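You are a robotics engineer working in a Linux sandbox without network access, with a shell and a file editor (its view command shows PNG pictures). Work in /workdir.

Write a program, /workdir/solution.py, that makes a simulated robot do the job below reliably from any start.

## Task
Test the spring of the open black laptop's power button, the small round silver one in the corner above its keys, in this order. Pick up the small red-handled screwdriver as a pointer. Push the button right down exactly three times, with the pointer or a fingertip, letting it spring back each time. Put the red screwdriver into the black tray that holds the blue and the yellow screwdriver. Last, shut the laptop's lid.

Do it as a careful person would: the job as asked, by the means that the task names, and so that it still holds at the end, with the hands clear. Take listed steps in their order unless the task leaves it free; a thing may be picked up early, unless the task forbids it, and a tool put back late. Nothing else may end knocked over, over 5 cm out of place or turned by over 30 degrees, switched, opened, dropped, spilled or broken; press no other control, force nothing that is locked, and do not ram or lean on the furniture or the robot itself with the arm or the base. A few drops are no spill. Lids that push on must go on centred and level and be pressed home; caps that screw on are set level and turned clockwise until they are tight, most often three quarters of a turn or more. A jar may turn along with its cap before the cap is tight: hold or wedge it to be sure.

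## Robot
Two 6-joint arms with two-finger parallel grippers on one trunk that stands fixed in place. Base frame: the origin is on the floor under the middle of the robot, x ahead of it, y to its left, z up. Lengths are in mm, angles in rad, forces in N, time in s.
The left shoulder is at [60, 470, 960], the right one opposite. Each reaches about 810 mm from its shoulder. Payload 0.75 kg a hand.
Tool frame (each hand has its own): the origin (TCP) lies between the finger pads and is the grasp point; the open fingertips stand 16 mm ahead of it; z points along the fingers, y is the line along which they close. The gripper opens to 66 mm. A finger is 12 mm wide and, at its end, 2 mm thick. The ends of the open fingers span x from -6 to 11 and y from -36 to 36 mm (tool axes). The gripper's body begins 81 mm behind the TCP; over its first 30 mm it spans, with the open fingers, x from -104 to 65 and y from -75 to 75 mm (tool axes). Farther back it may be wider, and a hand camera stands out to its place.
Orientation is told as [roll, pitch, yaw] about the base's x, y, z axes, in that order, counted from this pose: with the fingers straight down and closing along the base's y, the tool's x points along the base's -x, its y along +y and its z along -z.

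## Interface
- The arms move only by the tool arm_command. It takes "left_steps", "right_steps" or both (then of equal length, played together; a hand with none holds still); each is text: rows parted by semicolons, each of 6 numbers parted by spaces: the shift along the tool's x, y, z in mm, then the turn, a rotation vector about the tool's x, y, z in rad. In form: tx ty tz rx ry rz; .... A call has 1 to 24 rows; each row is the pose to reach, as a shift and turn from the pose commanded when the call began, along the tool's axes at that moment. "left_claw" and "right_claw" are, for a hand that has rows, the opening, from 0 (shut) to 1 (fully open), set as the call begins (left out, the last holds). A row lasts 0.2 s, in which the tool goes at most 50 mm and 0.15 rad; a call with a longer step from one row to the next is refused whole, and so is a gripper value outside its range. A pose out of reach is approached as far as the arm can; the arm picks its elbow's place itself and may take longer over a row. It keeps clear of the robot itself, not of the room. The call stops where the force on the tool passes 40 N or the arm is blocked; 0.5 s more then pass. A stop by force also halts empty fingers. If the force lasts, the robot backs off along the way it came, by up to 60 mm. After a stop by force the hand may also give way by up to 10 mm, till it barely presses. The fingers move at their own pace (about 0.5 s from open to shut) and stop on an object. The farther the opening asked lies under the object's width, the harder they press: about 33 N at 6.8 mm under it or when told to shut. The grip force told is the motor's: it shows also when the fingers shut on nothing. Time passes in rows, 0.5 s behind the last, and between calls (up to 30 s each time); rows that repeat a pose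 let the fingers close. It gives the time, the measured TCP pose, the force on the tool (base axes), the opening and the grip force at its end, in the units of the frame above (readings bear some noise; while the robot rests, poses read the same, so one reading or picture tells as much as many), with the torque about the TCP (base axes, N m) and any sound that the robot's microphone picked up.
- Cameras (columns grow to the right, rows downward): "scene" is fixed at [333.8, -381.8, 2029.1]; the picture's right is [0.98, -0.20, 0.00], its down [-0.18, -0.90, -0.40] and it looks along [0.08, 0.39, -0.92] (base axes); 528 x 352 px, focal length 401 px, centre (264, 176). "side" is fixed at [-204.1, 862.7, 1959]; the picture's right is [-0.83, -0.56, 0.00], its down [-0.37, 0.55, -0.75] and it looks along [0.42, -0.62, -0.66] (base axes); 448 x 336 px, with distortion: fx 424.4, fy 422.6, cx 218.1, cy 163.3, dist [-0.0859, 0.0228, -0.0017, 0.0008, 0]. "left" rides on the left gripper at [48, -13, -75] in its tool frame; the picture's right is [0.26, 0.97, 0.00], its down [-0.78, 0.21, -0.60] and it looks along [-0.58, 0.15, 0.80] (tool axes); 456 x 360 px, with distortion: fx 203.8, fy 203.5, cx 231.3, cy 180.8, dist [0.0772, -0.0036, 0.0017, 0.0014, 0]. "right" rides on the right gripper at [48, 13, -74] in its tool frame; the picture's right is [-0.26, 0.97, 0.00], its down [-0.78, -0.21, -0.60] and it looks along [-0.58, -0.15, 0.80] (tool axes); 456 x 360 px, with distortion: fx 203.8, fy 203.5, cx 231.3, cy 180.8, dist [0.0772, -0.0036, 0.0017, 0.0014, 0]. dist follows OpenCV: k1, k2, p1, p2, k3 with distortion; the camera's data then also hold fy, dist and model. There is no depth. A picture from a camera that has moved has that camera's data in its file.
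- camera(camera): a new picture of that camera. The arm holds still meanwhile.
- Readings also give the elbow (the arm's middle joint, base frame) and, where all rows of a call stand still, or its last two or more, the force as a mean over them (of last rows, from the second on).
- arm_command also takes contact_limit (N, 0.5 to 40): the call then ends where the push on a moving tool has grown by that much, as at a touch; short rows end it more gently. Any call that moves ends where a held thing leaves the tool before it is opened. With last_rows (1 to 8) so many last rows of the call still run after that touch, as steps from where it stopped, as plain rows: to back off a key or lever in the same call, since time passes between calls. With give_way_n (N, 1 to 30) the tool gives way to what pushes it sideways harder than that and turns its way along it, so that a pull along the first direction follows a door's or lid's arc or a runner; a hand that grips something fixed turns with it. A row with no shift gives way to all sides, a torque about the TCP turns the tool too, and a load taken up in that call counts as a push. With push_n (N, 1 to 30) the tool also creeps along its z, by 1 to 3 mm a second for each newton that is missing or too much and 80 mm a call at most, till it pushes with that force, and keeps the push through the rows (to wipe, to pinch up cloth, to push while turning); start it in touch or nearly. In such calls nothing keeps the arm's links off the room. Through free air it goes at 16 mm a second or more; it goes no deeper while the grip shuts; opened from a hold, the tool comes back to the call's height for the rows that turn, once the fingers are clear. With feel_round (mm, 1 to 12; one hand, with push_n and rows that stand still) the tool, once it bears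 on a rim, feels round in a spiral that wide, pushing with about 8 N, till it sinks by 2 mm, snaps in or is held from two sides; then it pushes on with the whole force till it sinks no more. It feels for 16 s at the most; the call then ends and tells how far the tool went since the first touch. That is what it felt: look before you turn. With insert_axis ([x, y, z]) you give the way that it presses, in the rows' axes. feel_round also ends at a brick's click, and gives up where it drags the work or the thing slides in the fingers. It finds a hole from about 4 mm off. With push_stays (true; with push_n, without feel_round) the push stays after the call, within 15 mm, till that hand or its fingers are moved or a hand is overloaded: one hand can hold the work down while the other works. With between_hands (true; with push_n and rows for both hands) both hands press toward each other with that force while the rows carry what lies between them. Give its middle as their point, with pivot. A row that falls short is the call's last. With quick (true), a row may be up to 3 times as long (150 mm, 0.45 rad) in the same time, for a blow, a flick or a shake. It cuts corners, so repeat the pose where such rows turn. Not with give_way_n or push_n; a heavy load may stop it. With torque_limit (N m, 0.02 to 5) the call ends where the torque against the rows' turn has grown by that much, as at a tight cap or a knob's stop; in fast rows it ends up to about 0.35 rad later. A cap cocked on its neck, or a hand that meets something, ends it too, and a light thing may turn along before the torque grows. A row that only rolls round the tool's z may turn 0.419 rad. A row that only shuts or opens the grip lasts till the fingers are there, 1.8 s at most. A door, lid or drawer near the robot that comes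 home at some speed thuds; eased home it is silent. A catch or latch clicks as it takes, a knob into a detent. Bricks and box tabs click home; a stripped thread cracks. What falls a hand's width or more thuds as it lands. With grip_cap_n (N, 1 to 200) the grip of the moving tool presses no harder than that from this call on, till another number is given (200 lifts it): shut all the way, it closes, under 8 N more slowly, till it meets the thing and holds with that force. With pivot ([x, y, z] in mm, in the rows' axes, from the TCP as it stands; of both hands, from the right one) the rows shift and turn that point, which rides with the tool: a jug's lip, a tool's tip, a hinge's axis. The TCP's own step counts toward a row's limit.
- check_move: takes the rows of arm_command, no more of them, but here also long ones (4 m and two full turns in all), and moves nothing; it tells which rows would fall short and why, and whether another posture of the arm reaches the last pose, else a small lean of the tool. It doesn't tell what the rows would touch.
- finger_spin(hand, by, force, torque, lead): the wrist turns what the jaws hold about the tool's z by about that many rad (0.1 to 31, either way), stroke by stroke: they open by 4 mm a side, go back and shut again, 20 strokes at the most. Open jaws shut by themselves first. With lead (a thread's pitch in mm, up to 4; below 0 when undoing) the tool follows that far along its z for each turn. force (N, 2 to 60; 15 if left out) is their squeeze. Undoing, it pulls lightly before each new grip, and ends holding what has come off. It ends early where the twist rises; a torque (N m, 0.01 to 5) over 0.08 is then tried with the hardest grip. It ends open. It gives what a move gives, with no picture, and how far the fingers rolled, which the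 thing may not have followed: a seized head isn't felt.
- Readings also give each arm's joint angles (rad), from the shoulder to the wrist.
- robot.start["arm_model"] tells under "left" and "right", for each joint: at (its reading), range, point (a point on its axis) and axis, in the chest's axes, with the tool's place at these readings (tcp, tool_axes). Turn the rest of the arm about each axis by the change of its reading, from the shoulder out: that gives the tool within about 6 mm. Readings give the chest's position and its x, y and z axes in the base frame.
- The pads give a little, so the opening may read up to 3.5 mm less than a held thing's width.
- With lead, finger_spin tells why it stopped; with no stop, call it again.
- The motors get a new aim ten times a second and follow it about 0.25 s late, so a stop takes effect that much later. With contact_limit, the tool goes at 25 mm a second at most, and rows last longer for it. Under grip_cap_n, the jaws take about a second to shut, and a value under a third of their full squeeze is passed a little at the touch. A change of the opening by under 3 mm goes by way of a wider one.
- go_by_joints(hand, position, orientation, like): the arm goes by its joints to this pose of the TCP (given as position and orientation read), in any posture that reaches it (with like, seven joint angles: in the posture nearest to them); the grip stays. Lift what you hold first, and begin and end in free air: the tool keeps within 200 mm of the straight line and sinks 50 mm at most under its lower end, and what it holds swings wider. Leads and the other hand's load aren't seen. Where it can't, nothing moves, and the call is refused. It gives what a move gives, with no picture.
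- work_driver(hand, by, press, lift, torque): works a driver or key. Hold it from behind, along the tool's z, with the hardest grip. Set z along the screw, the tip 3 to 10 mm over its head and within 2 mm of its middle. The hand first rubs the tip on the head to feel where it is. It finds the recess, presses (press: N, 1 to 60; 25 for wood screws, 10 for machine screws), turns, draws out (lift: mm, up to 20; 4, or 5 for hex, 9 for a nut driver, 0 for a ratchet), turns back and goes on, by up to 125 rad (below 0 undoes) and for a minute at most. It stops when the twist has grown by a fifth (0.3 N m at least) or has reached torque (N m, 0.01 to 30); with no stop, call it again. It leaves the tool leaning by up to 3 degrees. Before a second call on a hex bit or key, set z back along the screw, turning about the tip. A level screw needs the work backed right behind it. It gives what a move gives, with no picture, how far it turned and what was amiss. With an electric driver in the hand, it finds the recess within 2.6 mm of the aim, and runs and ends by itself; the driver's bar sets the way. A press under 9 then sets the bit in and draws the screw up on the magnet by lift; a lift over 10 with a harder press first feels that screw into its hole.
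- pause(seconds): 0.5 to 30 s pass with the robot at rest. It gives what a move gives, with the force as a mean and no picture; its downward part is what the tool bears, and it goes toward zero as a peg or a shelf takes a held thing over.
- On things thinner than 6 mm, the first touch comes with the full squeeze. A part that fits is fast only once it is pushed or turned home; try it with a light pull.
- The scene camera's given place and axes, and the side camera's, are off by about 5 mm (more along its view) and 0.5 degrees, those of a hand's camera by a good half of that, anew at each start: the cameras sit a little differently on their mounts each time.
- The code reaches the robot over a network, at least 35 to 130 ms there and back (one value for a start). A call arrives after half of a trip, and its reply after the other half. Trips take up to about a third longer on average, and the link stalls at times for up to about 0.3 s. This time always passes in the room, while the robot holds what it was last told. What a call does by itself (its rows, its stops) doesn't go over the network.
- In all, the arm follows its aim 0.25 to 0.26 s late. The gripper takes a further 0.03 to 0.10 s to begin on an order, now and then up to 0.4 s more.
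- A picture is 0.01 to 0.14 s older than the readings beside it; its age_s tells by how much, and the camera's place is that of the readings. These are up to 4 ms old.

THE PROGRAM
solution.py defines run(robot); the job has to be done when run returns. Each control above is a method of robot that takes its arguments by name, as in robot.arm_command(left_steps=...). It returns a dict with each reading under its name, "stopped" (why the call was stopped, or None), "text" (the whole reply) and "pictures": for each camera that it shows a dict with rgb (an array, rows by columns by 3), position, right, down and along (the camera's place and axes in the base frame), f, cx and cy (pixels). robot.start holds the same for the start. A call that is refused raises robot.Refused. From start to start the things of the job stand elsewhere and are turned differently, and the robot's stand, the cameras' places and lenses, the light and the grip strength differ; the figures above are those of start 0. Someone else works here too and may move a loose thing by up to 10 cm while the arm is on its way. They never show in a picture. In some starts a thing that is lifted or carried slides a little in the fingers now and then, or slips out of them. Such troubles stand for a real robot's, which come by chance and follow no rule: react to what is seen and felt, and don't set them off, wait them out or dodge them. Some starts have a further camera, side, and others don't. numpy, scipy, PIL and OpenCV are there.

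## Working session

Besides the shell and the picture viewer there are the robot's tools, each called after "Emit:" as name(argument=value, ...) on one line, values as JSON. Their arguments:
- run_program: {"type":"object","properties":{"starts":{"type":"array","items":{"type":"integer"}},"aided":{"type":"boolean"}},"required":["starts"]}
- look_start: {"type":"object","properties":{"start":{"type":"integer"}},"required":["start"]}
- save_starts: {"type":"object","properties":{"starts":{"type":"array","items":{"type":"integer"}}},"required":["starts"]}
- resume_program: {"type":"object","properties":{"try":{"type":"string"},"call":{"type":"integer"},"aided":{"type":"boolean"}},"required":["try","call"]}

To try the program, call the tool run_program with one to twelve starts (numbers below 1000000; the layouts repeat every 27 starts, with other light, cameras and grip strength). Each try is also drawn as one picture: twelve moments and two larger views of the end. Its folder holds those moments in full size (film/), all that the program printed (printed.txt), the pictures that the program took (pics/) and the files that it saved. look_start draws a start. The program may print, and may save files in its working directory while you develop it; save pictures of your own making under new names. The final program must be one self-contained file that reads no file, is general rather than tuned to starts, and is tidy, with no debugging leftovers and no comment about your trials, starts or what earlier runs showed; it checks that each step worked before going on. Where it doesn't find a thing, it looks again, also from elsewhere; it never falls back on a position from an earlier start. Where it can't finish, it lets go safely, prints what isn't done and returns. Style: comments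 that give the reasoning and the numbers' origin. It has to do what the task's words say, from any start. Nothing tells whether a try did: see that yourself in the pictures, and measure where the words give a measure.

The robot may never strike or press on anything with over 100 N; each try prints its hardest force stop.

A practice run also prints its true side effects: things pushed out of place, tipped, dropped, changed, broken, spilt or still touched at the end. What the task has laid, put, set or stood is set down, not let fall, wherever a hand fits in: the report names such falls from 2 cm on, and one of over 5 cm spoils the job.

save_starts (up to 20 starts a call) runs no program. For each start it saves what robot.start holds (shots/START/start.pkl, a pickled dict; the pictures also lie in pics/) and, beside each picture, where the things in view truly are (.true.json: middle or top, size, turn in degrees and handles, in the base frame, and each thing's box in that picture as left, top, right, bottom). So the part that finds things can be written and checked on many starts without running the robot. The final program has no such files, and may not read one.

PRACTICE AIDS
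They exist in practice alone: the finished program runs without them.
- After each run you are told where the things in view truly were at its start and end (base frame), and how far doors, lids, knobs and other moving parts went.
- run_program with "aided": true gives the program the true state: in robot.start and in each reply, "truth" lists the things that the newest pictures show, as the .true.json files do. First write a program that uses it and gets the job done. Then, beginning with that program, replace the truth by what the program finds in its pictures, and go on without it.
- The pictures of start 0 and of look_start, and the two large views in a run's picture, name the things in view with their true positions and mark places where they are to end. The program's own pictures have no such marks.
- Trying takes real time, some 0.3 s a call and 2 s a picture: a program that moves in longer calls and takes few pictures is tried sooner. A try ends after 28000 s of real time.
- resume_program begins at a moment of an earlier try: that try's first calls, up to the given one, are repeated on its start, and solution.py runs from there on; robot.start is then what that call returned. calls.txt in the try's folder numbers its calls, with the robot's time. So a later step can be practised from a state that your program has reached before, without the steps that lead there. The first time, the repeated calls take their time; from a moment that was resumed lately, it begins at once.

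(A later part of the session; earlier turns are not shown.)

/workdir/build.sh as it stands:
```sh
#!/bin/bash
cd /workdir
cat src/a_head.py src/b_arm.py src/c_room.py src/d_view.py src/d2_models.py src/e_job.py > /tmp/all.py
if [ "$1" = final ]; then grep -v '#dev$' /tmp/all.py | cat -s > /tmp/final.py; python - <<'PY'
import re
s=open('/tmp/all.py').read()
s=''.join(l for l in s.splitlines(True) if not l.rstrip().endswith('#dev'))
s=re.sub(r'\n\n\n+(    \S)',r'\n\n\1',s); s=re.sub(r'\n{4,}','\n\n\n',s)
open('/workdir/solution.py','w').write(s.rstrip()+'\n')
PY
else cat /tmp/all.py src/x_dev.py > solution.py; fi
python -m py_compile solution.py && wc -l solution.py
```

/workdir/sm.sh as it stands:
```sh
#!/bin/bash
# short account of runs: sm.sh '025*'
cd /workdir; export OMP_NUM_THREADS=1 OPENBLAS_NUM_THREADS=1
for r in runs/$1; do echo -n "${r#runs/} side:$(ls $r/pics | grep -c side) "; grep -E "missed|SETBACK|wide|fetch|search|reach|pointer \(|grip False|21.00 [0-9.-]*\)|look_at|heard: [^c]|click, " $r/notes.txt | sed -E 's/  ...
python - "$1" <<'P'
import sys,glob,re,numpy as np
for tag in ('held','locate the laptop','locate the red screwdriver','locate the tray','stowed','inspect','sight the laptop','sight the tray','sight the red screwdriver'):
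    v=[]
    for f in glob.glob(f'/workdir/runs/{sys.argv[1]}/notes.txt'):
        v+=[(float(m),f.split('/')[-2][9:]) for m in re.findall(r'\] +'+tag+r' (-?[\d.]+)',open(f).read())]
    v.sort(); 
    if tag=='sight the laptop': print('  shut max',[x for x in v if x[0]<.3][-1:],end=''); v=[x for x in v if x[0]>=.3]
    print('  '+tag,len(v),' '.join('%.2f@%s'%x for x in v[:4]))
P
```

Emit:
run_program(starts=[101,103,112,113,114,115,116,117,118,119,120,121], aided=true)

```text
start 101: the program ran to its end; ended at 344 s after 128 calls; force stops 0; side effects: none; picture: runs/032_start101/film.png
truly, at the start (base frame, mm): precision screwdriver middle [546.0, -345.0, 887.0], turned -113.0 degrees; screwdriver tray top [520.0, -213.0, 884.0], turned -71.0 degrees; laptop lid middle [533.0, 100.0, 1017.0], turned to 85.3 degrees (shut 0.0, open 120.0); scrubbing brush middle [497.0, 600.0, 922.0], turned 0.0 degrees; vice screw bar middle [335.0, 790.0, 926.0], turned to 0.0 degrees (shut 0.0, open -200.0); vice jaw middle [410.0, 790.0, 950.0], slid to 0.0 (shut 0.0, open 80.0); memory board middle [589.0, 341.0, 881.0], turned 2.0 degrees; screwdriver tray middle [520.0, -213.0, 900.0], turned -75.0 degrees; precision screwdriver middle [530.0, -250.0, 891.0], turned -74.0 degrees
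truly, at the end (base frame, mm): precision screwdriver middle [523.0, -221.0, 891.0], turned -74.0 degrees; screwdriver tray top [520.0, -213.0, 884.0], turned -71.0 degrees; laptop lid middle [432.0, 91.0, 912.0], turned to -0.0 degrees (shut 0.0, open 120.0); scrubbing brush middle [497.0, 600.0, 922.0], turned 0.0 degrees; vice screw bar middle [335.0, 790.0, 926.0], turned to 0.0 degrees (shut 0.0, open -200.0); vice jaw middle [410.0, 790.0, 950.0], slid to 0.0 (shut 0.0, open 80.0); memory board middle [589.0, 341.0, 881.0], turned 2.0 degrees; screwdriver tray middle [520.0, -213.0, 900.0], turned -75.0 degrees; precision screwdriver middle [530.0, -250.0, 891.0], turned -75.0 degrees; precision screwdriver middle [516.0, -200.0, 891.0], turned -75.0 degrees; coax socket middle [660.0, 338.0, 885.0], turned -38.0 degrees
truly, parts that move: laptop lid turns from 0 (shut) to 120 (open) degrees: 85.3 at the start, -0 to 85.3 on the way, -0 at the end; vice screw bar turns from 0 (shut) to -200 (open) degrees: 0 at the start, 0 to 0 on the way, 0 at the end; vice jaw slides from 0 (shut) to 80 (open) mm: 0 at the start, 0 to 0 on the way, 0 at the end; laptop power button slides from 0 (shut) to 1 (open) mm: -0 at the start, -0 to 1.1 on the way, -0 at the end
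All done.

start 103: the program ran to its end; ended at 260 s after 91 calls; force stops 0; side effects: none; picture: runs/032_start103/film.png
truly, at the start (base frame, mm): precision screwdriver middle [539.0, -488.0, 887.0], turned -31.0 degrees; screwdriver tray top [376.0, -261.0, 884.0], turned -79.0 degrees; laptop lid middle [433.0, 50.0, 1017.0], turned to 85.3 degrees (shut 0.0, open 120.0); scrubbing brush middle [397.0, 550.0, 922.0], turned 0.0 degrees; precision screwdriver middle [381.0, -299.0, 891.0], turned -82.0 degrees; vice jaw middle [310.0, 740.0, 950.0], slid to 0.0 (shut 0.0, open 80.0); screwdriver tray middle [376.0, -261.0, 900.0], turned -82.0 degrees; vice screw bar middle [235.0, 740.0, 926.0], turned to 0.0 degrees (shut 0.0, open -200.0); precision screwdriver middle [374.0, -247.0, 891.0], turned -82.0 degrees; edge connector strip middle [398.0, 241.0, 881.0], turned -114.0 degrees; memory board middle [489.0, 291.0, 881.0], turned 2.0 degrees; plastic offcut middle [461.0, -202.0, 922.0], turned -134.0 degrees; board fragment middle [600.0, -550.0, 884.0], turned -90.0 degrees; board fragment middle [567.0, -243.0, 896.0], turned 131.0 degrees; spray bottle middle [545.0, 785.0, 1015.0], turned 90.0 degrees; antenna lead middle [363.0, -142.0, 868.0]
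truly, at the end (base frame, mm): precision screwdriver middle [378.0, -275.0, 891.0], turned 96.0 degrees; screwdriver tray top [376.0, -257.0, 884.0], turned -80.0 degrees; laptop lid middle [332.0, 41.0, 912.0], turned to -0.0 degrees (shut 0.0, open 120.0); scrubbing brush middle [397.0, 550.0, 922.0], turned 0.0 degrees; precision screwdriver middle [380.0, -290.0, 891.0], turned -83.0 degrees; screwdriver tray middle [376.0, -257.0, 900.0], turned -83.0 degrees; vice jaw middle [310.0, 740.0, 950.0], slid to 0.0 (shut 0.0, open 80.0); precision screwdriver middle [373.0, -235.0, 891.0], turned -82.0 degrees; vice screw bar middle [235.0, 740.0, 926.0], turned to 0.0 degrees (shut 0.0, open -200.0); edge connector strip middle [398.0, 241.0, 881.0], turned -114.0 degrees; memory board middle [489.0, 291.0, 881.0], turned 2.0 degrees; plastic offcut middle [461.0, -200.0, 922.0], turned -135.0 degrees; board fragment middle [600.0, -550.0, 884.0], turned -90.0 degrees; board fragment middle [567.0, -243.0, 896.0], turned 131.0 degrees; antenna lead middle [362.0, -143.0, 868.0]; shielded socket middle [633.0, 352.0, 888.0], turned 93.0 degrees
truly, parts that move: laptop lid turns from 0 (shut) to 120 (open) degrees: 85.3 at the start, -0 to 85.3 on the way, -0 at the end; vice jaw slides from 0 (shut) to 80 (open) mm: 0 at the start, 0 to 0 on the way, 0 at the end; vice screw bar turns from 0 (shut) to -200 (open) degrees: 0 at the start, 0 to 0 on the way, 0 at the end; disk eraser switch turns from -22 (shut) to 22 (open) degrees: -22 at the start, -22 to -22 on the way, -22 at the end; laptop power button slides from 0 (shut) to 1 (open) mm: -0 at the start, -0 to 1.1 on the way, -0 at the end
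All done.

start 112: the program ran to its end; ended at 373 s after 144 calls; force stops 0; side effects: none; picture: runs/032_start112/film.png
truly, at the start (base frame, mm): precision screwdriver middle [705.0, -350.0, 887.0], turned 44.0 degrees; screwdriver tray top [532.0, -191.0, 884.0], turned -90.0 degrees; laptop lid middle [533.0, 100.0, 1017.0], turned to 85.3 degrees (shut 0.0, open 120.0); scrubbing brush middle [497.0, 600.0, 922.0], turned 0.0 degrees; vice screw bar middle [335.0, 790.0, 926.0], turned to 0.0 degrees (shut 0.0, open -200.0); vice jaw middle [410.0, 790.0, 950.0], slid to 0.0 (shut 0.0, open 80.0); memory board middle [589.0, 341.0, 881.0], turned 2.0 degrees; precision screwdriver middle [530.0, -229.0, 891.0], turned -93.0 degrees
truly, at the end (base frame, mm): precision screwdriver middle [531.0, -205.0, 891.0], turned -93.0 degrees; screwdriver tray top [532.0, -193.0, 884.0], turned -89.0 degrees; laptop lid middle [432.0, 91.0, 912.0], turned to -0.0 degrees (shut 0.0, open 120.0); scrubbing brush middle [497.0, 600.0, 922.0], turned 0.0 degrees; vice screw bar middle [335.0, 790.0, 926.0], turned to 0.0 degrees (shut 0.0, open -200.0); vice jaw middle [410.0, 790.0, 950.0], slid to 0.0 (shut 0.0, open 80.0); memory board middle [589.0, 341.0, 881.0], turned 2.0 degrees; precision screwdriver middle [530.0, -230.0, 891.0], turned -93.0 degrees; screwdriver tray middle [532.0, -193.0, 900.0], turned -93.0 degrees; coax socket middle [638.0, 320.0, 885.0], turned -76.0 degrees; coax socket middle [660.0, 338.0, 885.0], turned -38.0 degrees; precision screwdriver middle [532.0, -178.0, 891.0], turned -93.0 degrees
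truly, parts that move: laptop lid turns from 0 (shut) to 120 (open) degrees: 85.3 at the start, -0 to 85.3 on the way, -0 at the end; vice screw bar turns from 0 (shut) to -200 (open) degrees: 0 at the start, 0 to 0 on the way, 0 at the end; vice jaw slides from 0 (shut) to 80 (open) mm: 0 at the start, 0 to 0 on the way, 0 at the end; disk eraser switch turns from -22 (shut) to 22 (open) degrees: -22 at the start, -22 to -22 on the way, -22 at the end; laptop power button slides from 0 (shut) to 1 (open) mm: -0 at the start, -0 to 1.1 on the way, -0 at the end
All done.

start 113: the program ran to its end; ended at 267 s after 92 calls; force stops 0; side effects: none; picture: runs/032_start113/film.png
truly, at the start (base frame, mm): precision screwdriver middle [511.0, -337.0, 887.0], turned 87.0 degrees; screwdriver tray top [482.0, -241.0, 884.0], turned -90.0 degrees; laptop lid middle [483.0, 50.0, 1017.0], turned to 85.3 degrees (shut 0.0, open 120.0); scrubbing brush middle [447.0, 550.0, 922.0], turned 0.0 degrees; vice jaw middle [360.0, 740.0, 950.0], slid to 0.0 (shut 0.0, open 80.0); vice screw bar middle [285.0, 740.0, 926.0], turned to 0.0 degrees (shut 0.0, open -200.0); precision screwdriver middle [480.0, -279.0, 891.0], turned -93.0 degrees; screwdriver tray middle [482.0, -241.0, 900.0], turned -93.0 degrees; memory board middle [539.0, 291.0, 881.0], turned 2.0 degrees; precision screwdriver middle [483.0, -227.0, 891.0], turned -93.0 degrees
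truly, at the end (base frame, mm): precision screwdriver middle [478.0, -252.0, 891.0], turned -94.0 degrees; screwdriver tray top [482.0, -241.0, 884.0], turned -90.0 degrees; laptop lid middle [381.0, 42.0, 912.0], turned to -0.0 degrees (shut 0.0, open 120.0); scrubbing brush middle [447.0, 550.0, 922.0], turned 0.0 degrees; vice jaw middle [360.0, 740.0, 950.0], slid to 0.0 (shut 0.0, open 80.0); vice screw bar middle [285.0, 740.0, 926.0], turned to 0.0 degrees (shut 0.0, open -200.0); precision screwdriver middle [480.0, -279.0, 891.0], turned -93.0 degrees; screwdriver tray middle [482.0, -241.0, 900.0], turned -93.0 degrees; memory board middle [539.0, 291.0, 881.0], turned 2.0 degrees; precision screwdriver middle [483.0, -227.0, 891.0], turned -93.0 degrees; antenna lead middle [392.0, -137.0, 870.0]; antenna lead middle [412.0, -143.0, 868.0]; board fragment middle [650.0, -550.0, 884.0], turned -90.0 degrees; plastic offcut middle [577.0, -199.0, 922.0], turned -145.0 degrees; coax socket middle [639.0, 310.0, 885.0], turned -140.0 degrees; plastic offcut middle [653.0, 305.0, 891.0], turned -76.0 degrees
truly, parts that move: laptop lid turns from 0 (shut) to 120 (open) degrees: 85.3 at the start, -0 to 85.3 on the way, -0 at the end; vice jaw slides from 0 (shut) to 80 (open) mm: 0 at the start, 0 to 0 on the way, 0 at the end; vice screw bar turns from 0 (shut) to -200 (open) degrees: 0 at the start, 0 to 0 on the way, 0 at the end; laptop power button slides from 0 (shut) to 1 (open) mm: -0 at the start, -0 to 1.1 on the way, -0 at the end
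All done.

start 114: the program ran to its end; ended at 320 s after 114 calls; force stops 0; side effects: none; picture: runs/032_start114/film.png
truly, at the start (base frame, mm): precision screwdriver middle [508.0, -284.0, 887.0], turned -48.0 degrees; screwdriver tray top [482.0, -141.0, 884.0], turned -90.0 degrees; laptop lid middle [483.0, 150.0, 1017.0], turned to 85.3 degrees (shut 0.0, open 120.0); scrubbing brush middle [447.0, 650.0, 922.0], turned 0.0 degrees; memory board middle [539.0, 391.0, 881.0], turned 2.0 degrees; coax socket middle [588.0, 370.0, 885.0], turned -76.0 degrees; coax socket middle [610.0, 388.0, 885.0], turned -38.0 degrees; coax socket middle [603.0, 349.0, 885.0], turned -76.0 degrees; laptop middle [384.0, 143.0, 894.0], turned -86.0 degrees; coax socket middle [618.0, 369.0, 885.0], turned -22.0 degrees; vice jaw middle [360.0, 840.0, 950.0], slid to 0.0 (shut 0.0, open 80.0); coax socket middle [639.0, 410.0, 885.0], turned -140.0 degrees; vice screw bar middle [285.0, 840.0, 926.0], turned to 0.0 degrees (shut 0.0, open -200.0); plastic offcut middle [653.0, 405.0, 891.0], turned -76.0 degrees; precision screwdriver middle [480.0, -179.0, 891.0], turned -93.0 degrees; board fragment middle [650.0, -450.0, 884.0], turned -90.0 degrees
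truly, at the end (base frame, mm): precision screwdriver middle [480.0, -155.0, 891.0], turned -92.0 degrees; screwdriver tray top [482.0, -141.0, 884.0], turned -90.0 degrees; laptop lid middle [382.0, 142.0, 912.0], turned to -0.0 degrees (shut 0.0, open 120.0); scrubbing brush middle [447.0, 650.0, 922.0], turned 0.0 degrees; memory board middle [539.0, 391.0, 881.0], turned 2.0 degrees; coax socket middle [588.0, 370.0, 885.0], turned -76.0 degrees; coax socket middle [610.0, 388.0, 885.0], turned -38.0 degrees; coax socket middle [603.0, 349.0, 885.0], turned -76.0 degrees; coax socket middle [618.0, 369.0, 885.0], turned -22.0 degrees; laptop middle [384.0, 142.0, 894.0], turned -87.0 degrees; coax socket middle [639.0, 410.0, 885.0], turned -140.0 degrees; vice jaw middle [360.0, 840.0, 950.0], slid to 0.0 (shut 0.0, open 80.0); plastic offcut middle [653.0, 405.0, 891.0], turned -76.0 degrees; vice screw bar middle [285.0, 840.0, 926.0], turned to 0.0 degrees (shut 0.0, open -200.0); board fragment middle [650.0, -450.0, 884.0], turned -90.0 degrees; precision screwdriver middle [480.0, -179.0, 891.0], turned -93.0 degrees
truly, parts that move: laptop lid turns from 0 (shut) to 120 (open) degrees: 85.3 at the start, -0 to 85.3 on the way, -0 at the end; vice jaw slides from 0 (shut) to 80 (open) mm: 0 at the start, 0 to 0 on the way, 0 at the end; vice screw bar turns from 0 (shut) to -200 (open) degrees: 0 at the start, 0 to 0 on the way, 0 at the end; laptop power button slides from 0 (shut) to 1 (open) mm: -0 at the start, -0 to 1.1 on the way, -0 at the end
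All done.

start 115: the program ran to its end; ended at 288 s after 102 calls; force stops 0; side effects: none; picture: runs/032_start115/film.png
truly, at the start (base frame, mm): precision screwdriver middle [576.0, -397.0, 887.0], turned -35.0 degrees; screwdriver tray top [432.0, -241.0, 884.0], turned -90.0 degrees; laptop lid middle [433.0, 50.0, 1017.0], turned to 85.3 degrees (shut 0.0, open 120.0); scrubbing brush middle [397.0, 550.0, 922.0], turned 0.0 degrees; vice jaw middle [310.0, 740.0, 950.0], slid to 0.0 (shut 0.0, open 80.0); precision screwdriver middle [430.0, -279.0, 891.0], turned -93.0 degrees; vice screw bar middle [235.0, 740.0, 926.0], turned to 0.0 degrees (shut 0.0, open -200.0); edge connector strip middle [398.0, 241.0, 881.0], turned -114.0 degrees; screwdriver tray middle [432.0, -241.0, 900.0], turned -93.0 degrees; memory board middle [489.0, 291.0, 881.0], turned 2.0 degrees; precision screwdriver middle [433.0, -227.0, 891.0], turned -93.0 degrees; coax socket middle [538.0, 270.0, 885.0], turned -76.0 degrees; coax socket middle [560.0, 288.0, 885.0], turned -38.0 degrees; board fragment middle [600.0, -550.0, 884.0], turned -90.0 degrees; plastic offcut middle [527.0, -199.0, 922.0], turned -145.0 degrees; coax socket middle [589.0, 310.0, 885.0], turned -140.0 degrees
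truly, at the end (base frame, mm): precision screwdriver middle [430.0, -257.0, 891.0], turned -92.0 degrees; screwdriver tray top [432.0, -243.0, 884.0], turned -90.0 degrees; laptop lid middle [332.0, 41.0, 912.0], turned to -0.0 degrees (shut 0.0, open 120.0); scrubbing brush middle [397.0, 550.0, 922.0], turned 0.0 degrees; vice jaw middle [310.0, 740.0, 950.0], slid to 0.0 (shut 0.0, open 80.0); precision screwdriver middle [430.0, -283.0, 891.0], turned -93.0 degrees; edge connector strip middle [398.0, 241.0, 881.0], turned -114.0 degrees; vice screw bar middle [235.0, 740.0, 926.0], turned to 0.0 degrees (shut 0.0, open -200.0); screwdriver tray middle [432.0, -243.0, 900.0], turned -94.0 degrees; memory board middle [489.0, 291.0, 881.0], turned 2.0 degrees; precision screwdriver middle [433.0, -227.0, 891.0], turned -93.0 degrees; coax socket middle [538.0, 270.0, 885.0], turned -76.0 degrees; coax socket middle [560.0, 288.0, 885.0], turned -38.0 degrees; board fragment middle [600.0, -550.0, 884.0], turned -90.0 degrees; plastic offcut middle [527.0, -202.0, 922.0], turned -145.0 degrees; coax socket middle [589.0, 310.0, 885.0], turned -140.0 degrees
truly, parts that move: laptop lid turns from 0 (shut) to 120 (open) degrees: 85.3 at the start, -0 to 85.3 on the way, -0 at the end; vice jaw slides from 0 (shut) to 80 (open) mm: 0 at the start, 0 to 0 on the way, 0 at the end; vice screw bar turns from 0 (shut) to -200 (open) degrees: 0 at the start, 0 to 0 on the way, 0 at the end; laptop power button slides from 0 (shut) to 1 (open) mm: -0 at the start, -0 to 1.1 on the way, -0 at the end
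All done.

start 116: the program ran to its end; ended at 270 s after 93 calls; force stops 0; side effects: none; picture: runs/032_start116/film.png
truly, at the start (base frame, mm): precision screwdriver middle [544.0, -474.0, 887.0], turned -66.0 degrees; screwdriver tray top [497.0, -279.0, 884.0], turned -85.0 degrees; laptop lid middle [533.0, 50.0, 1017.0], turned to 85.3 degrees (shut 0.0, open 120.0); scrubbing brush middle [497.0, 550.0, 922.0], turned 0.0 degrees; vice screw bar middle [335.0, 740.0, 926.0], turned to 0.0 degrees (shut 0.0, open -200.0); vice jaw middle [410.0, 740.0, 950.0], slid to 0.0 (shut 0.0, open 80.0); screwdriver tray middle [497.0, -279.0, 900.0], turned -88.0 degrees; precision screwdriver middle [498.0, -317.0, 891.0], turned -88.0 degrees; precision screwdriver middle [497.0, -265.0, 891.0], turned -88.0 degrees; memory board middle [589.0, 291.0, 881.0], turned 2.0 degrees; plastic offcut middle [588.0, -229.0, 922.0], turned -140.0 degrees
truly, at the end (base frame, mm): precision screwdriver middle [495.0, -287.0, 891.0], turned -89.0 degrees; screwdriver tray top [497.0, -280.0, 884.0], turned -85.0 degrees; laptop lid middle [431.0, 43.0, 912.0], turned to -0.0 degrees (shut 0.0, open 120.0); scrubbing brush middle [497.0, 550.0, 922.0], turned 0.0 degrees; vice screw bar middle [335.0, 740.0, 926.0], turned to 0.0 degrees (shut 0.0, open -200.0); vice jaw middle [410.0, 740.0, 950.0], slid to 0.0 (shut 0.0, open 80.0); screwdriver tray middle [497.0, -280.0, 900.0], turned -88.0 degrees; precision screwdriver middle [498.0, -318.0, 891.0], turned -89.0 degrees; precision screwdriver middle [497.0, -268.0, 891.0], turned -88.0 degrees; memory board middle [589.0, 291.0, 881.0], turned 2.0 degrees; plastic offcut middle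 [588.0, -230.0, 922.0], turned -140.0 degrees; antenna lead middle [442.0, -136.0, 870.0]; antenna lead middle [462.0, -142.0, 868.0]
truly, parts that move: laptop lid turns from 0 (shut) to 120 (open) degrees: 85.3 at the start, -0 to 85.3 on the way, -0 at the end; vice screw bar turns from 0 (shut) to -200 (open) degrees: 0 at the start, 0 to 0 on the way, 0 at the end; vice jaw slides from 0 (shut) to 80 (open) mm: 0 at the start, 0 to 0 on the way, 0 at the end; disk eraser switch turns from -22 (shut) to 22 (open) degrees: -22 at the start, -22 to -22 on the way, -22 at the end; laptop power button slides from 0 (shut) to 1 (open) mm: -0 at the start, -0 to 1.1 on the way, -0 at the end
All done.

start 117: the program ran to its end; ended at 268 s after 90 calls; force stops 0; side effects: none; picture: runs/032_start117/film.png
truly, at the start (base frame, mm): precision screwdriver middle [460.0, -433.0, 887.0], turned -123.0 degrees; screwdriver tray top [482.0, -241.0, 884.0], turned -90.0 degrees; laptop lid middle [483.0, 50.0, 1017.0], turned to 85.3 degrees (shut 0.0, open 120.0); scrubbing brush middle [447.0, 550.0, 922.0], turned 0.0 degrees; vice jaw middle [360.0, 740.0, 950.0], slid to 0.0 (shut 0.0, open 80.0); vice screw bar middle [285.0, 740.0, 926.0], turned to 0.0 degrees (shut 0.0, open -200.0); precision screwdriver middle [480.0, -279.0, 891.0], turned -93.0 degrees; edge connector strip middle [448.0, 241.0, 881.0], turned -114.0 degrees; screwdriver tray middle [482.0, -241.0, 900.0], turned -93.0 degrees; spray bottle trigger middle [595.0, 748.0, 1105.0], turned to -0.0 degrees (shut 0.0, open 20.0); memory board middle [539.0, 291.0, 881.0], turned 2.0 degrees; precision screwdriver middle [483.0, -227.0, 891.0], turned -93.0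 degrees
truly, at the end (base frame, mm): precision screwdriver middle [478.0, -252.0, 891.0], turned -93.0 degrees; screwdriver tray top [482.0, -241.0, 884.0], turned -90.0 degrees; laptop lid middle [382.0, 41.0, 912.0], turned to -0.0 degrees (shut 0.0, open 120.0); scrubbing brush middle [447.0, 550.0, 922.0], turned 0.0 degrees; vice jaw middle [360.0, 740.0, 950.0], slid to 0.0 (shut 0.0, open 80.0); vice screw bar middle [285.0, 740.0, 926.0], turned to 0.0 degrees (shut 0.0, open -200.0); edge connector strip middle [448.0, 241.0, 881.0], turned -114.0 degrees; precision screwdriver middle [480.0, -279.0, 891.0], turned -93.0 degrees; screwdriver tray middle [482.0, -241.0, 900.0], turned -93.0 degrees; memory board middle [539.0, 291.0, 881.0], turned 2.0 degrees; precision screwdriver middle [483.0, -227.0, 891.0], turned -93.0 degrees; spray bottle trigger middle [595.0, 748.0, 1105.0], turned to -0.0 degrees (shut 0.0, open 20.0); antenna lead middle [412.0, -143.0, 868.0]; board fragment middle [650.0, -550.0, 884.0], turned -90.0 degrees; plastic offcut middle [577.0, -199.0, 922.0], turned -145.0 degrees; board fragment middle [617.0, -243.0, 896.0], turned 131.0 degrees
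truly, parts that move: laptop lid turns from 0 (shut) to 120 (open) degrees: 85.3 at the start, -0 to 85.3 on the way, -0 at the end; vice jaw slides from 0 (shut) to 80 (open) mm: 0 at the start, 0 to 0 on the way, 0 at the end; vice screw bar turns from 0 (shut) to -200 (open) degrees: 0 at the start, 0 to 0 on the way, 0 at the end; spray bottle trigger turns from 0 (shut) to 20 (open) degrees: -0 at the start, -0 to -0 on the way, -0 at the end; disk eraser switch turns from -22 (shut) to 22 (open) degrees: -22 at the start, -22 to -22 on the way, -22 at the end; laptop power button slides from 0 (shut) to 1 (open) mm: -0 at the start, -0 to 1.1 on the way, -0 at the end
All done.

start 118: the program ran to its end; ended at 273 s after 90 calls; force stops 0; side effects: none; picture: runs/032_start118/film.png
truly, at the start (base frame, mm): precision screwdriver middle [459.0, -247.0, 887.0], turned 17.0 degrees; screwdriver tray top [532.0, -91.0, 884.0], turned -90.0 degrees; laptop lid middle [533.0, 200.0, 1017.0], turned to 85.3 degrees (shut 0.0, open 120.0); edge connector strip middle [498.0, 391.0, 881.0], turned -114.0 degrees; scrubbing brush middle [497.0, 700.0, 922.0], turned 0.0 degrees; memory board middle [589.0, 441.0, 881.0], turned 2.0 degrees; laptop middle [434.0, 193.0, 894.0], turned -86.0 degrees; coax socket middle [638.0, 420.0, 885.0], turned -76.0 degrees
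truly, at the end (base frame, mm): precision screwdriver middle [533.0, -107.0, 891.0], turned 86.0 degrees; screwdriver tray top [533.0, -89.0, 884.0], turned -91.0 degrees; laptop lid middle [432.0, 192.0, 912.0], turned to -0.0 degrees (shut 0.0, open 120.0); edge connector strip middle [498.0, 391.0, 881.0], turned -114.0 degrees; scrubbing brush middle [497.0, 700.0, 922.0], turned 0.0 degrees; memory board middle [589.0, 441.0, 881.0], turned 2.0 degrees; laptop middle [434.0, 192.0, 894.0], turned -87.0 degrees; coax socket middle [638.0, 420.0, 885.0], turned -76.0 degrees; coax socket middle [653.0, 399.0, 885.0], turned -76.0 degrees; coax socket middle [660.0, 438.0, 885.0], turned -38.0 degrees; coax socket middle [668.0, 419.0, 885.0], turned -22.0 degrees; coax socket middle [689.0, 460.0, 885.0], turned -140.0 degrees
truly, parts that move: laptop lid turns from 0 (shut) to 120 (open) degrees: 85.3 at the start, -0 to 85.3 on the way, -0 at the end; laptop power button slides from 0 (shut) to 1 (open) mm: -0 at the start, -0 to 1.1 on the way, -0 at the end
All done.

start 119: the program ran to its end; ended at 253 s after 84 calls; force stops 0; side effects: none; picture: runs/032_start119/film.png
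truly, at the start (base frame, mm): precision screwdriver middle [483.0, -377.0, 887.0], turned 97.0 degrees; screwdriver tray top [532.0, -241.0, 884.0], turned -90.0 degrees; laptop lid middle [533.0, 50.0, 1017.0], turned to 85.3 degrees (shut 0.0, open 120.0); scrubbing brush middle [497.0, 550.0, 922.0], turned 0.0 degrees; vice screw bar middle [335.0, 740.0, 926.0], turned to 0.0 degrees (shut 0.0, open -200.0); vice jaw middle [410.0, 740.0, 950.0], slid to 0.0 (shut 0.0, open 80.0); precision screwdriver middle [530.0, -279.0, 891.0], turned -93.0 degrees; screwdriver tray middle [532.0, -241.0, 900.0], turned -93.0 degrees; memory board middle [589.0, 291.0, 881.0], turned 2.0 degrees; precision screwdriver middle [533.0, -227.0, 891.0], turned -93.0 degrees; spray bottle trigger middle [645.0, 748.0, 1105.0], turned to -0.0 degrees (shut 0.0, open 20.0)
truly, at the end (base frame, mm): precision screwdriver middle [530.0, -253.0, 891.0], turned 87.0 degrees; screwdriver tray top [532.0, -241.0, 884.0], turned -90.0 degrees; laptop lid middle [432.0, 42.0, 912.0], turned to -0.0 degrees (shut 0.0, open 120.0); scrubbing brush middle [497.0, 550.0, 922.0], turned 0.0 degrees; vice screw bar middle [335.0, 740.0, 926.0], turned to 0.0 degrees (shut 0.0, open -200.0); vice jaw middle [410.0, 740.0, 950.0], slid to 0.0 (shut 0.0, open 80.0); precision screwdriver middle [530.0, -279.0, 891.0], turned -93.0 degrees; screwdriver tray middle [532.0, -241.0, 900.0], turned -93.0 degrees; memory board middle [589.0, 291.0, 881.0], turned 2.0 degrees; precision screwdriver middle [533.0, -227.0, 891.0], turned -93.0 degrees; antenna lead middle [462.0, -142.0, 868.0]; spray bottle trigger middle [645.0, 748.0, 1105.0], turned to -0.0 degrees (shut 0.0, open 20.0); coax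 socket middle [638.0, 270.0, 885.0], turned -76.0 degrees
truly, parts that move: laptop lid turns from 0 (shut) to 120 (open) degrees: 85.3 at the start, -0 to 85.3 on the way, -0 at the end; vice screw bar turns from 0 (shut) to -200 (open) degrees: 0 at the start, 0 to 0 on the way, 0 at the end; vice jaw slides from 0 (shut) to 80 (open) mm: 0 at the start, 0 to 0 on the way, 0 at the end; spray bottle trigger turns from 0 (shut) to 20 (open) degrees: -0 at the start, -0 to -0 on the way, -0 at the end; laptop power button slides from 0 (shut) to 1 (open) mm: -0 at the start, -0 to 1.1 on the way, -0 at the end
All done.

start 120: the program ran to its end; ended at 265 s after 89 calls; force stops 0; side effects: none; picture: runs/032_start120/film.png
truly, at the start (base frame, mm): precision screwdriver middle [591.0, -378.0, 887.0], turned 16.0 degrees; screwdriver tray top [419.0, -282.0, 884.0], turned -51.0 degrees; laptop lid middle [433.0, 100.0, 1017.0], turned to 85.3 degrees (shut 0.0, open 120.0); scrubbing brush middle [397.0, 600.0, 922.0], turned 0.0 degrees; edge connector strip middle [398.0, 291.0, 881.0], turned -114.0 degrees; screwdriver tray middle [419.0, -282.0, 900.0], turned -55.0 degrees; precision screwdriver middle [441.0, -313.0, 891.0], turned -55.0 degrees; memory board middle [489.0, 341.0, 881.0], turned 2.0 degrees; precision screwdriver middle [411.0, -271.0, 891.0], turned -55.0 degrees; vice jaw middle [310.0, 790.0, 950.0], slid to 0.0 (shut 0.0, open 80.0); coax socket middle [560.0, 338.0, 885.0], turned -38.0 degrees; vice screw bar middle [235.0, 790.0, 926.0], turned to 0.0 degrees (shut 0.0, open -200.0); plastic offcut middle [467.0, -190.0, 922.0], turned -106.0 degrees; board fragment middle [600.0, -500.0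, 884.0], turned -90.0 degrees; coax socket middle [589.0, 360.0, 885.0], turned -140.0 degrees; spray bottle trigger middle [545.0, 798.0, 1105.0], turned to -0.0 degrees (shut 0.0, open 20.0)
truly, at the end (base frame, mm): precision screwdriver middle [426.0, -292.0, 891.0], turned 125.0 degrees; screwdriver tray top [419.0, -282.0, 884.0], turned -51.0 degrees; laptop lid middle [332.0, 91.0, 912.0], turned to -0.0 degrees (shut 0.0, open 120.0); scrubbing brush middle [397.0, 600.0, 922.0], turned 0.0 degrees; edge connector strip middle [398.0, 291.0, 881.0], turned -114.0 degrees; screwdriver tray middle [419.0, -282.0, 900.0], turned -55.0 degrees; precision screwdriver middle [441.0, -313.0, 891.0], turned -55.0 degrees; memory board middle [489.0, 341.0, 881.0], turned 2.0 degrees; precision screwdriver middle [411.0, -271.0, 891.0], turned -55.0 degrees; vice jaw middle [310.0, 790.0, 950.0], slid to 0.0 (shut 0.0, open 80.0); coax socket middle [560.0, 338.0, 885.0], turned -38.0 degrees; board fragment middle [600.0, -500.0, 884.0], turned -90.0 degrees; plastic offcut middle [467.0, -190.0, 922.0], turned -106.0 degrees; coax socket middle [589.0, 360.0, 885.0], turned -140.0 degrees; vice screw bar middle [235.0, 790.0, 926.0], turned to 0.0 degrees (shut 0.0, open -200.0); plastic offcut middle [603.0, 355.0, 891.0], turned -76.0 degrees
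truly, parts that move: laptop lid turns from 0 (shut) to 120 (open) degrees: 85.3 at the start, -0 to 85.3 on the way, -0 at the end; vice jaw slides from 0 (shut) to 80 (open) mm: 0 at the start, 0 to 0 on the way, 0 at the end; vice screw bar turns from 0 (shut) to -200 (open) degrees: 0 at the start, 0 to 0 on the way, 0 at the end; spray bottle trigger turns from 0 (shut) to 20 (open) degrees: -0 at the start, -0 to -0 on the way, -0 at the end; laptop power button slides from 0 (shut) to 1 (open) mm: -0 at the start, -0 to 1.1 on the way, -0 at the end
All done.

start 121: the program ran to its end; ended at 294 s after 106 calls; force stops 0; side effects: none; picture: runs/032_start121/film.png
truly, at the start (base frame, mm): precision screwdriver middle [558.0, -468.0, 887.0], turned 37.0 degrees; screwdriver tray top [452.0, -270.0, 884.0], turned 117.0 degrees; laptop lid middle [483.0, 50.0, 1017.0], turned to 85.3 degrees (shut 0.0, open 120.0); plastic offcut middle [387.0, -350.0, 922.0], turned 62.0 degrees; scrubbing brush middle [447.0, 550.0, 922.0], turned 0.0 degrees; vice jaw middle [360.0, 740.0, 950.0], slid to 0.0 (shut 0.0, open 80.0); precision screwdriver middle [458.0, -283.0, 891.0], turned 114.0 degrees; vice screw bar middle [285.0, 740.0, 926.0], turned to 0.0 degrees (shut 0.0, open -200.0); screwdriver tray middle [452.0, -270.0, 900.0], turned 113.0 degrees; precision screwdriver middle [437.0, -235.0, 891.0], turned 114.0 degrees; edge connector strip middle [448.0, 241.0, 881.0], turned -114.0 degrees; spray bottle trigger middle [595.0, 748.0, 1105.0], turned to -0.0 degrees (shut 0.0, open 20.0); memory board middle [539.0, 291.0, 881.0], turned 2.0 degrees; antenna lead middle [392.0, -137.0, 870.0]
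truly, at the end (base frame, mm): precision screwdriver middle [448.0, -263.0, 891.0], turned 113.0 degrees; screwdriver tray top [452.0, -270.0, 884.0], turned 117.0 degrees; laptop lid middle [381.0, 42.0, 912.0], turned to -0.0 degrees (shut 0.0, open 120.0); plastic offcut middle [387.0, -350.0, 922.0], turned 62.0 degrees; scrubbing brush middle [447.0, 550.0, 922.0], turned 0.0 degrees; precision screwdriver middle [469.0, -306.0, 891.0], turned -65.0 degrees; vice jaw middle [360.0, 740.0, 950.0], slid to 0.0 (shut 0.0, open 80.0); vice screw bar middle [285.0, 740.0, 926.0], turned to 0.0 degrees (shut 0.0, open -200.0); screwdriver tray middle [452.0, -270.0, 900.0], turned 113.0 degrees; precision screwdriver middle [437.0, -235.0, 891.0], turned 113.0 degrees; edge connector strip middle [448.0, 241.0, 881.0], turned -114.0 degrees; memory board middle [539.0, 291.0, 881.0], turned 2.0 degrees; spray bottle trigger middle [595.0, 748.0, 1105.0], turned to -0.0 degrees (shut 0.0, open 20.0); antenna lead middle [392.0, -137.0, 870.0]; antenna lead middle [412.0, -142.0, 868.0]; board fragment middle [650.0, -550.0, 884.0], turned -90.0 degrees
truly, parts that move: laptop lid turns from 0 (shut) to 120 (open) degrees: 85.3 at the start, -0 to 85.3 on the way, -0 at the end; vice jaw slides from 0 (shut) to 80 (open) mm: 0 at the start, 0 to 0 on the way, 0 at the end; vice screw bar turns from 0 (shut) to -200 (open) degrees: 0 at the start, 0 to 0 on the way, 0 at the end; spray bottle trigger turns from 0 (shut) to 20 (open) degrees: -0 at the start, -0 to -0 on the way, -0 at the end; disk eraser switch turns from -22 (shut) to 22 (open) degrees: -22 at the start, -22 to -22 on the way, -22 at the end; laptop power button slides from 0 (shut) to 1 (open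) mm: -0 at the start, -0 to 1.1 on the way, -0 at the end
All done.
```

```bash
cd /workdir && export OMP_NUM_THREADS=1 OPENBLAS_NUM_THREADS=1; ./sm.sh '032*'; python tr.py '032*'; grep -h inside runs/032*/notes.txt
```

```text
032_start101 side:2 [15] wide fit 0.08 0.46; [15] grip False (75 18 0 0 30.00 17.08); [18] grip False (75 18 0 0 30.00 11.22); [20] grip False (75 18 0 0 30.00 18.21); [22] grip False (75 18 0 0 30.00 18.41); [24] grip False (75 18 0 0 30.00 17.58); [31] fetch [-103.1 -61.4 0. ] 34.31; [41] look_at [ 568. -380.4 885.1] 330 75 0; [107] look_at [ 520.2 -212.3 880.4] 330 75 0; [121] !! None ['heard: thud']; [65] pointer (61 25 -40 10.91)
032_start103 side:2 [28] pointer (61 25 -30 10.44)
032_start112 side:2 [7] grip False (45 -36 0 20 30.00 10.17); [9] wide fit 0.06 0.17; [9] grip False (20 -27 0 20 30.00 11.30); [11] grip False (20 -27 0 20 30.00 11.64); [13] grip False (20 -27 0 20 30.00 12.72); [15] grip False (20 -27 0 20 30.00 13.10); [24] fetch [-90.7 -52.9 0. ] 30.07; [39] wide fit 0.05 0.19; [39] search 0.20 [ 783.8 -468.5 886.2]; [43] grip False (20 -27 0 0 30.00 24.64); [45] grip False (20 -27 0 0 30.00 23.27); [47] grip False (20 -27 0 0 30.00 24.32); [49] grip False (20 -27 0 0 30.00 25.07); [57] fetch [-94.6 -45.7 0. ] 30.46; [66] look_at [ 600.8 -411.5 886.7] 330 75 0; [123] look_at [ 531.9 -191.9 878.5] 330 75 0; [86] pointer (61 25 -35 10.36)
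032_start113 side:2 [13] wide fit 0.17 0.47; [67] look_at [ 482.2 -240.3 881.4] 330 75 0; [85] !! None ['heard: thud']; [33] pointer (58 28 -35 9.47)
032_start114 side:2 [24] SETBACK slipped out of the fingers False [ 537. -252.4 1001.1]; [47] pointer (61 28 -25 6.92)
032_start115 side:2 [13] wide fit 0.07 0.23; [13] search 0.22 [ 523.2 -325.7 890. ]; [43] pointer (61 25 -30 10.83)
032_start116 side:2 [31] pointer (61 25 -30 10.39)
032_start117 side:2 [67] look_at [ 480.6 -240.4 880.3] 330 75 0; [29] pointer (61 25 -35 8.50)
032_start118 side:2 [69] look_at [532.3 -90.7 879.8] 330 75 0; [29] pointer (40 34 -50 10.31)
032_start119 side:2 [62] look_at [ 531.6 -243.3 879. ] 330 75 0; [27] pointer (55 28 -40 10.07)
032_start120 side:2 [81] !! None ['heard: thud']; [29] pointer (64 25 -35 8.68)
032_start121 side:2 [24] SETBACK slipped out of the fingers False [ 436.5 -439.4 1017. ]; [85] look_at [ 452.7 -272.2 879.1] 330 75 0; [48] pointer (61 25 -30 9.98)
  held 158 0.46@112 0.47@112 0.47@115 0.48@121
  locate the laptop 92 0.40@121 0.42@121 0.43@112 0.43@121
  locate the red screwdriver 62 0.19@112 0.23@115 0.46@101 0.47@113
  locate the tray 64 0.17@112 0.17@112 0.21@118 0.33@103
  stowed 12 0.65@112 0.66@120 0.67@117 0.68@115
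  inspect 24 0.55@118 0.56@115 0.58@103 0.58@115
  shut max [(0.17, '118')]  sight the laptop 50 0.52@103 0.52@103 0.52@103 0.52@103
  sight the tray 12 0.55@103 0.58@116 0.60@121 0.62@113
  sight the red screwdriver 42 0.25@112 0.25@112 0.26@118 0.28@101
032_start101 15:RED [97 38  0]; 41:RED [-106  -64    0]; 103:RED [-13 147   3]; 109:RED [-1  3  1]; 128:lid [-101   -9 -105]
032_start103 66:RED [-161  213    3]; 72:tray [0 4 0]; 72:screwd [-1  9  0]; 72:screwd [-1 12  0]; 91:lid [-101   -9 -105]
032_start112 33:RED [-77 -41   0]; 39:RED [99 11  0]; 66:RED [-97 -49   0]; 119:RED [-99 226   4]; 125:RED [ 0 -2  0]; 125:tray [ 0 -2  0]; 144:lid [-101   -9 -105]
032_start113 13:RED [-51 -13   0]; 63:RED [19 98  4]; 92:lid [-102   -8 -105]
032_start114 27:RED [34 15  0]; 85:RED [-62 115   3]; 114:lid [-101   -8 -105]
032_start115 13:RED [-71  15   0]; 74:RED [-75 128   4]; 82:RED [ 0 -3  0]; 82:tray [ 0 -2  0]; 82:screwd [ 0 -4  0]; 102:lid [-101   -9 -105]
032_start116 63:RED [-48 181   3]; 71:RED [-1  6  1]; 71:screwd [ 0 -3  0]; 93:lid [-102   -7 -105]
032_start117 63:RED [ 18 180   4]; 90:lid [-101   -9 -105]
032_start118 65:RED [ 74 142   4]; 71:RED [ 0 -2  0]; 71:tray [1 2 0]; 71:screwd [0 2 0]; 71:screwd [ 2 14  0]; 90:lid [-101   -8 -105]
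032_start119 58:RED [ 47 124   5]; 84:lid [-101   -8 -105]
032_start120 62:RED [-165   86    4]; 89:lid [-101   -9 -105]
032_start121 27:RED [-20   1   0]; 81:RED [-89 204   3]; 87:RED [ 20 -43   1]; 89:RED [-21  43   0]; 89:RED [ 21 -43   0]; 92:RED [-21  43   0]; 106:lid [-102   -8 -105]; 106:RED [ 21 -43   0]
[103] inside [-77.8 -11.6  12.2] [ 76.2 -12.3  11.9]
[109] inside [-76.6  -8.6  12. ] [77.4 -8.4 12. ]
[66] inside [-67.  -13.6  10.5] [ 87.  -17.3   8.5]
[72] inside [-76.3 -16.    9.5] [ 77.7 -16.9   9.2]
[119] inside [-78.8 -11.7  12.9] [ 75.2 -12.6  10.9]
[125] inside [-77.9 -10.9  12.2] [ 76.1 -12.5  11.9]
[63] inside [ 75.5 -12.6  10.8] [-78.5 -11.4  12.8]
[71] inside [ 73.9 -11.   11.8] [-80.1  -9.4  11. ]
[85] inside [ 76.4 -11.9   9.8] [-77.5 -14.7  13.2]
[93] inside [ 76.8 -12.   11.9] [-77.2 -14.4  10.8]
[74] inside [ 76.4 -13.5  13.9] [-77.6 -13.1  14.7]
[82] inside [ 75.4 -12.8  15.1] [-78.6 -16.   14. ]
[63] inside [ 76.7 -15.1  15. ] [-77.2 -13.1   9.5]
[71] inside [74.2 -7.7 13. ] [-79.8  -7.5  13.2]
[63] inside [ 74.8 -12.7  12.4] [-79.1 -11.7  10.9]
[71] inside [74.7 -9.9 12.6] [-79.3 -10.9  12. ]
[65] inside [-76.2 -13.6  12.4] [ 77.8 -13.6  13.6]
[71] inside [-75.5 -17.7  12.6] [ 78.5 -17.   12.2]
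[58] inside [-78.6 -13.   12.7] [ 75.4 -13.5  11.9]
[64] inside [-78.4 -11.3  12.4] [ 75.6 -10.7  12.2]
[62] inside [-78.3 -11.2  13.5] [ 75.6 -12.1   9.7]
[68] inside [-77.7 -11.9  12.1] [ 76.3 -12.   11.5]
[81] inside [-77.3   8.   10.1] [76.6  7.8 10.7]
[87] inside [-76.4   8.5  10.1] [77.6  6.9  9.9]
```

```bash
cd /workdir && ./build.sh && cp -r src /tmp/src_032
```

```text
1613 solution.py
```

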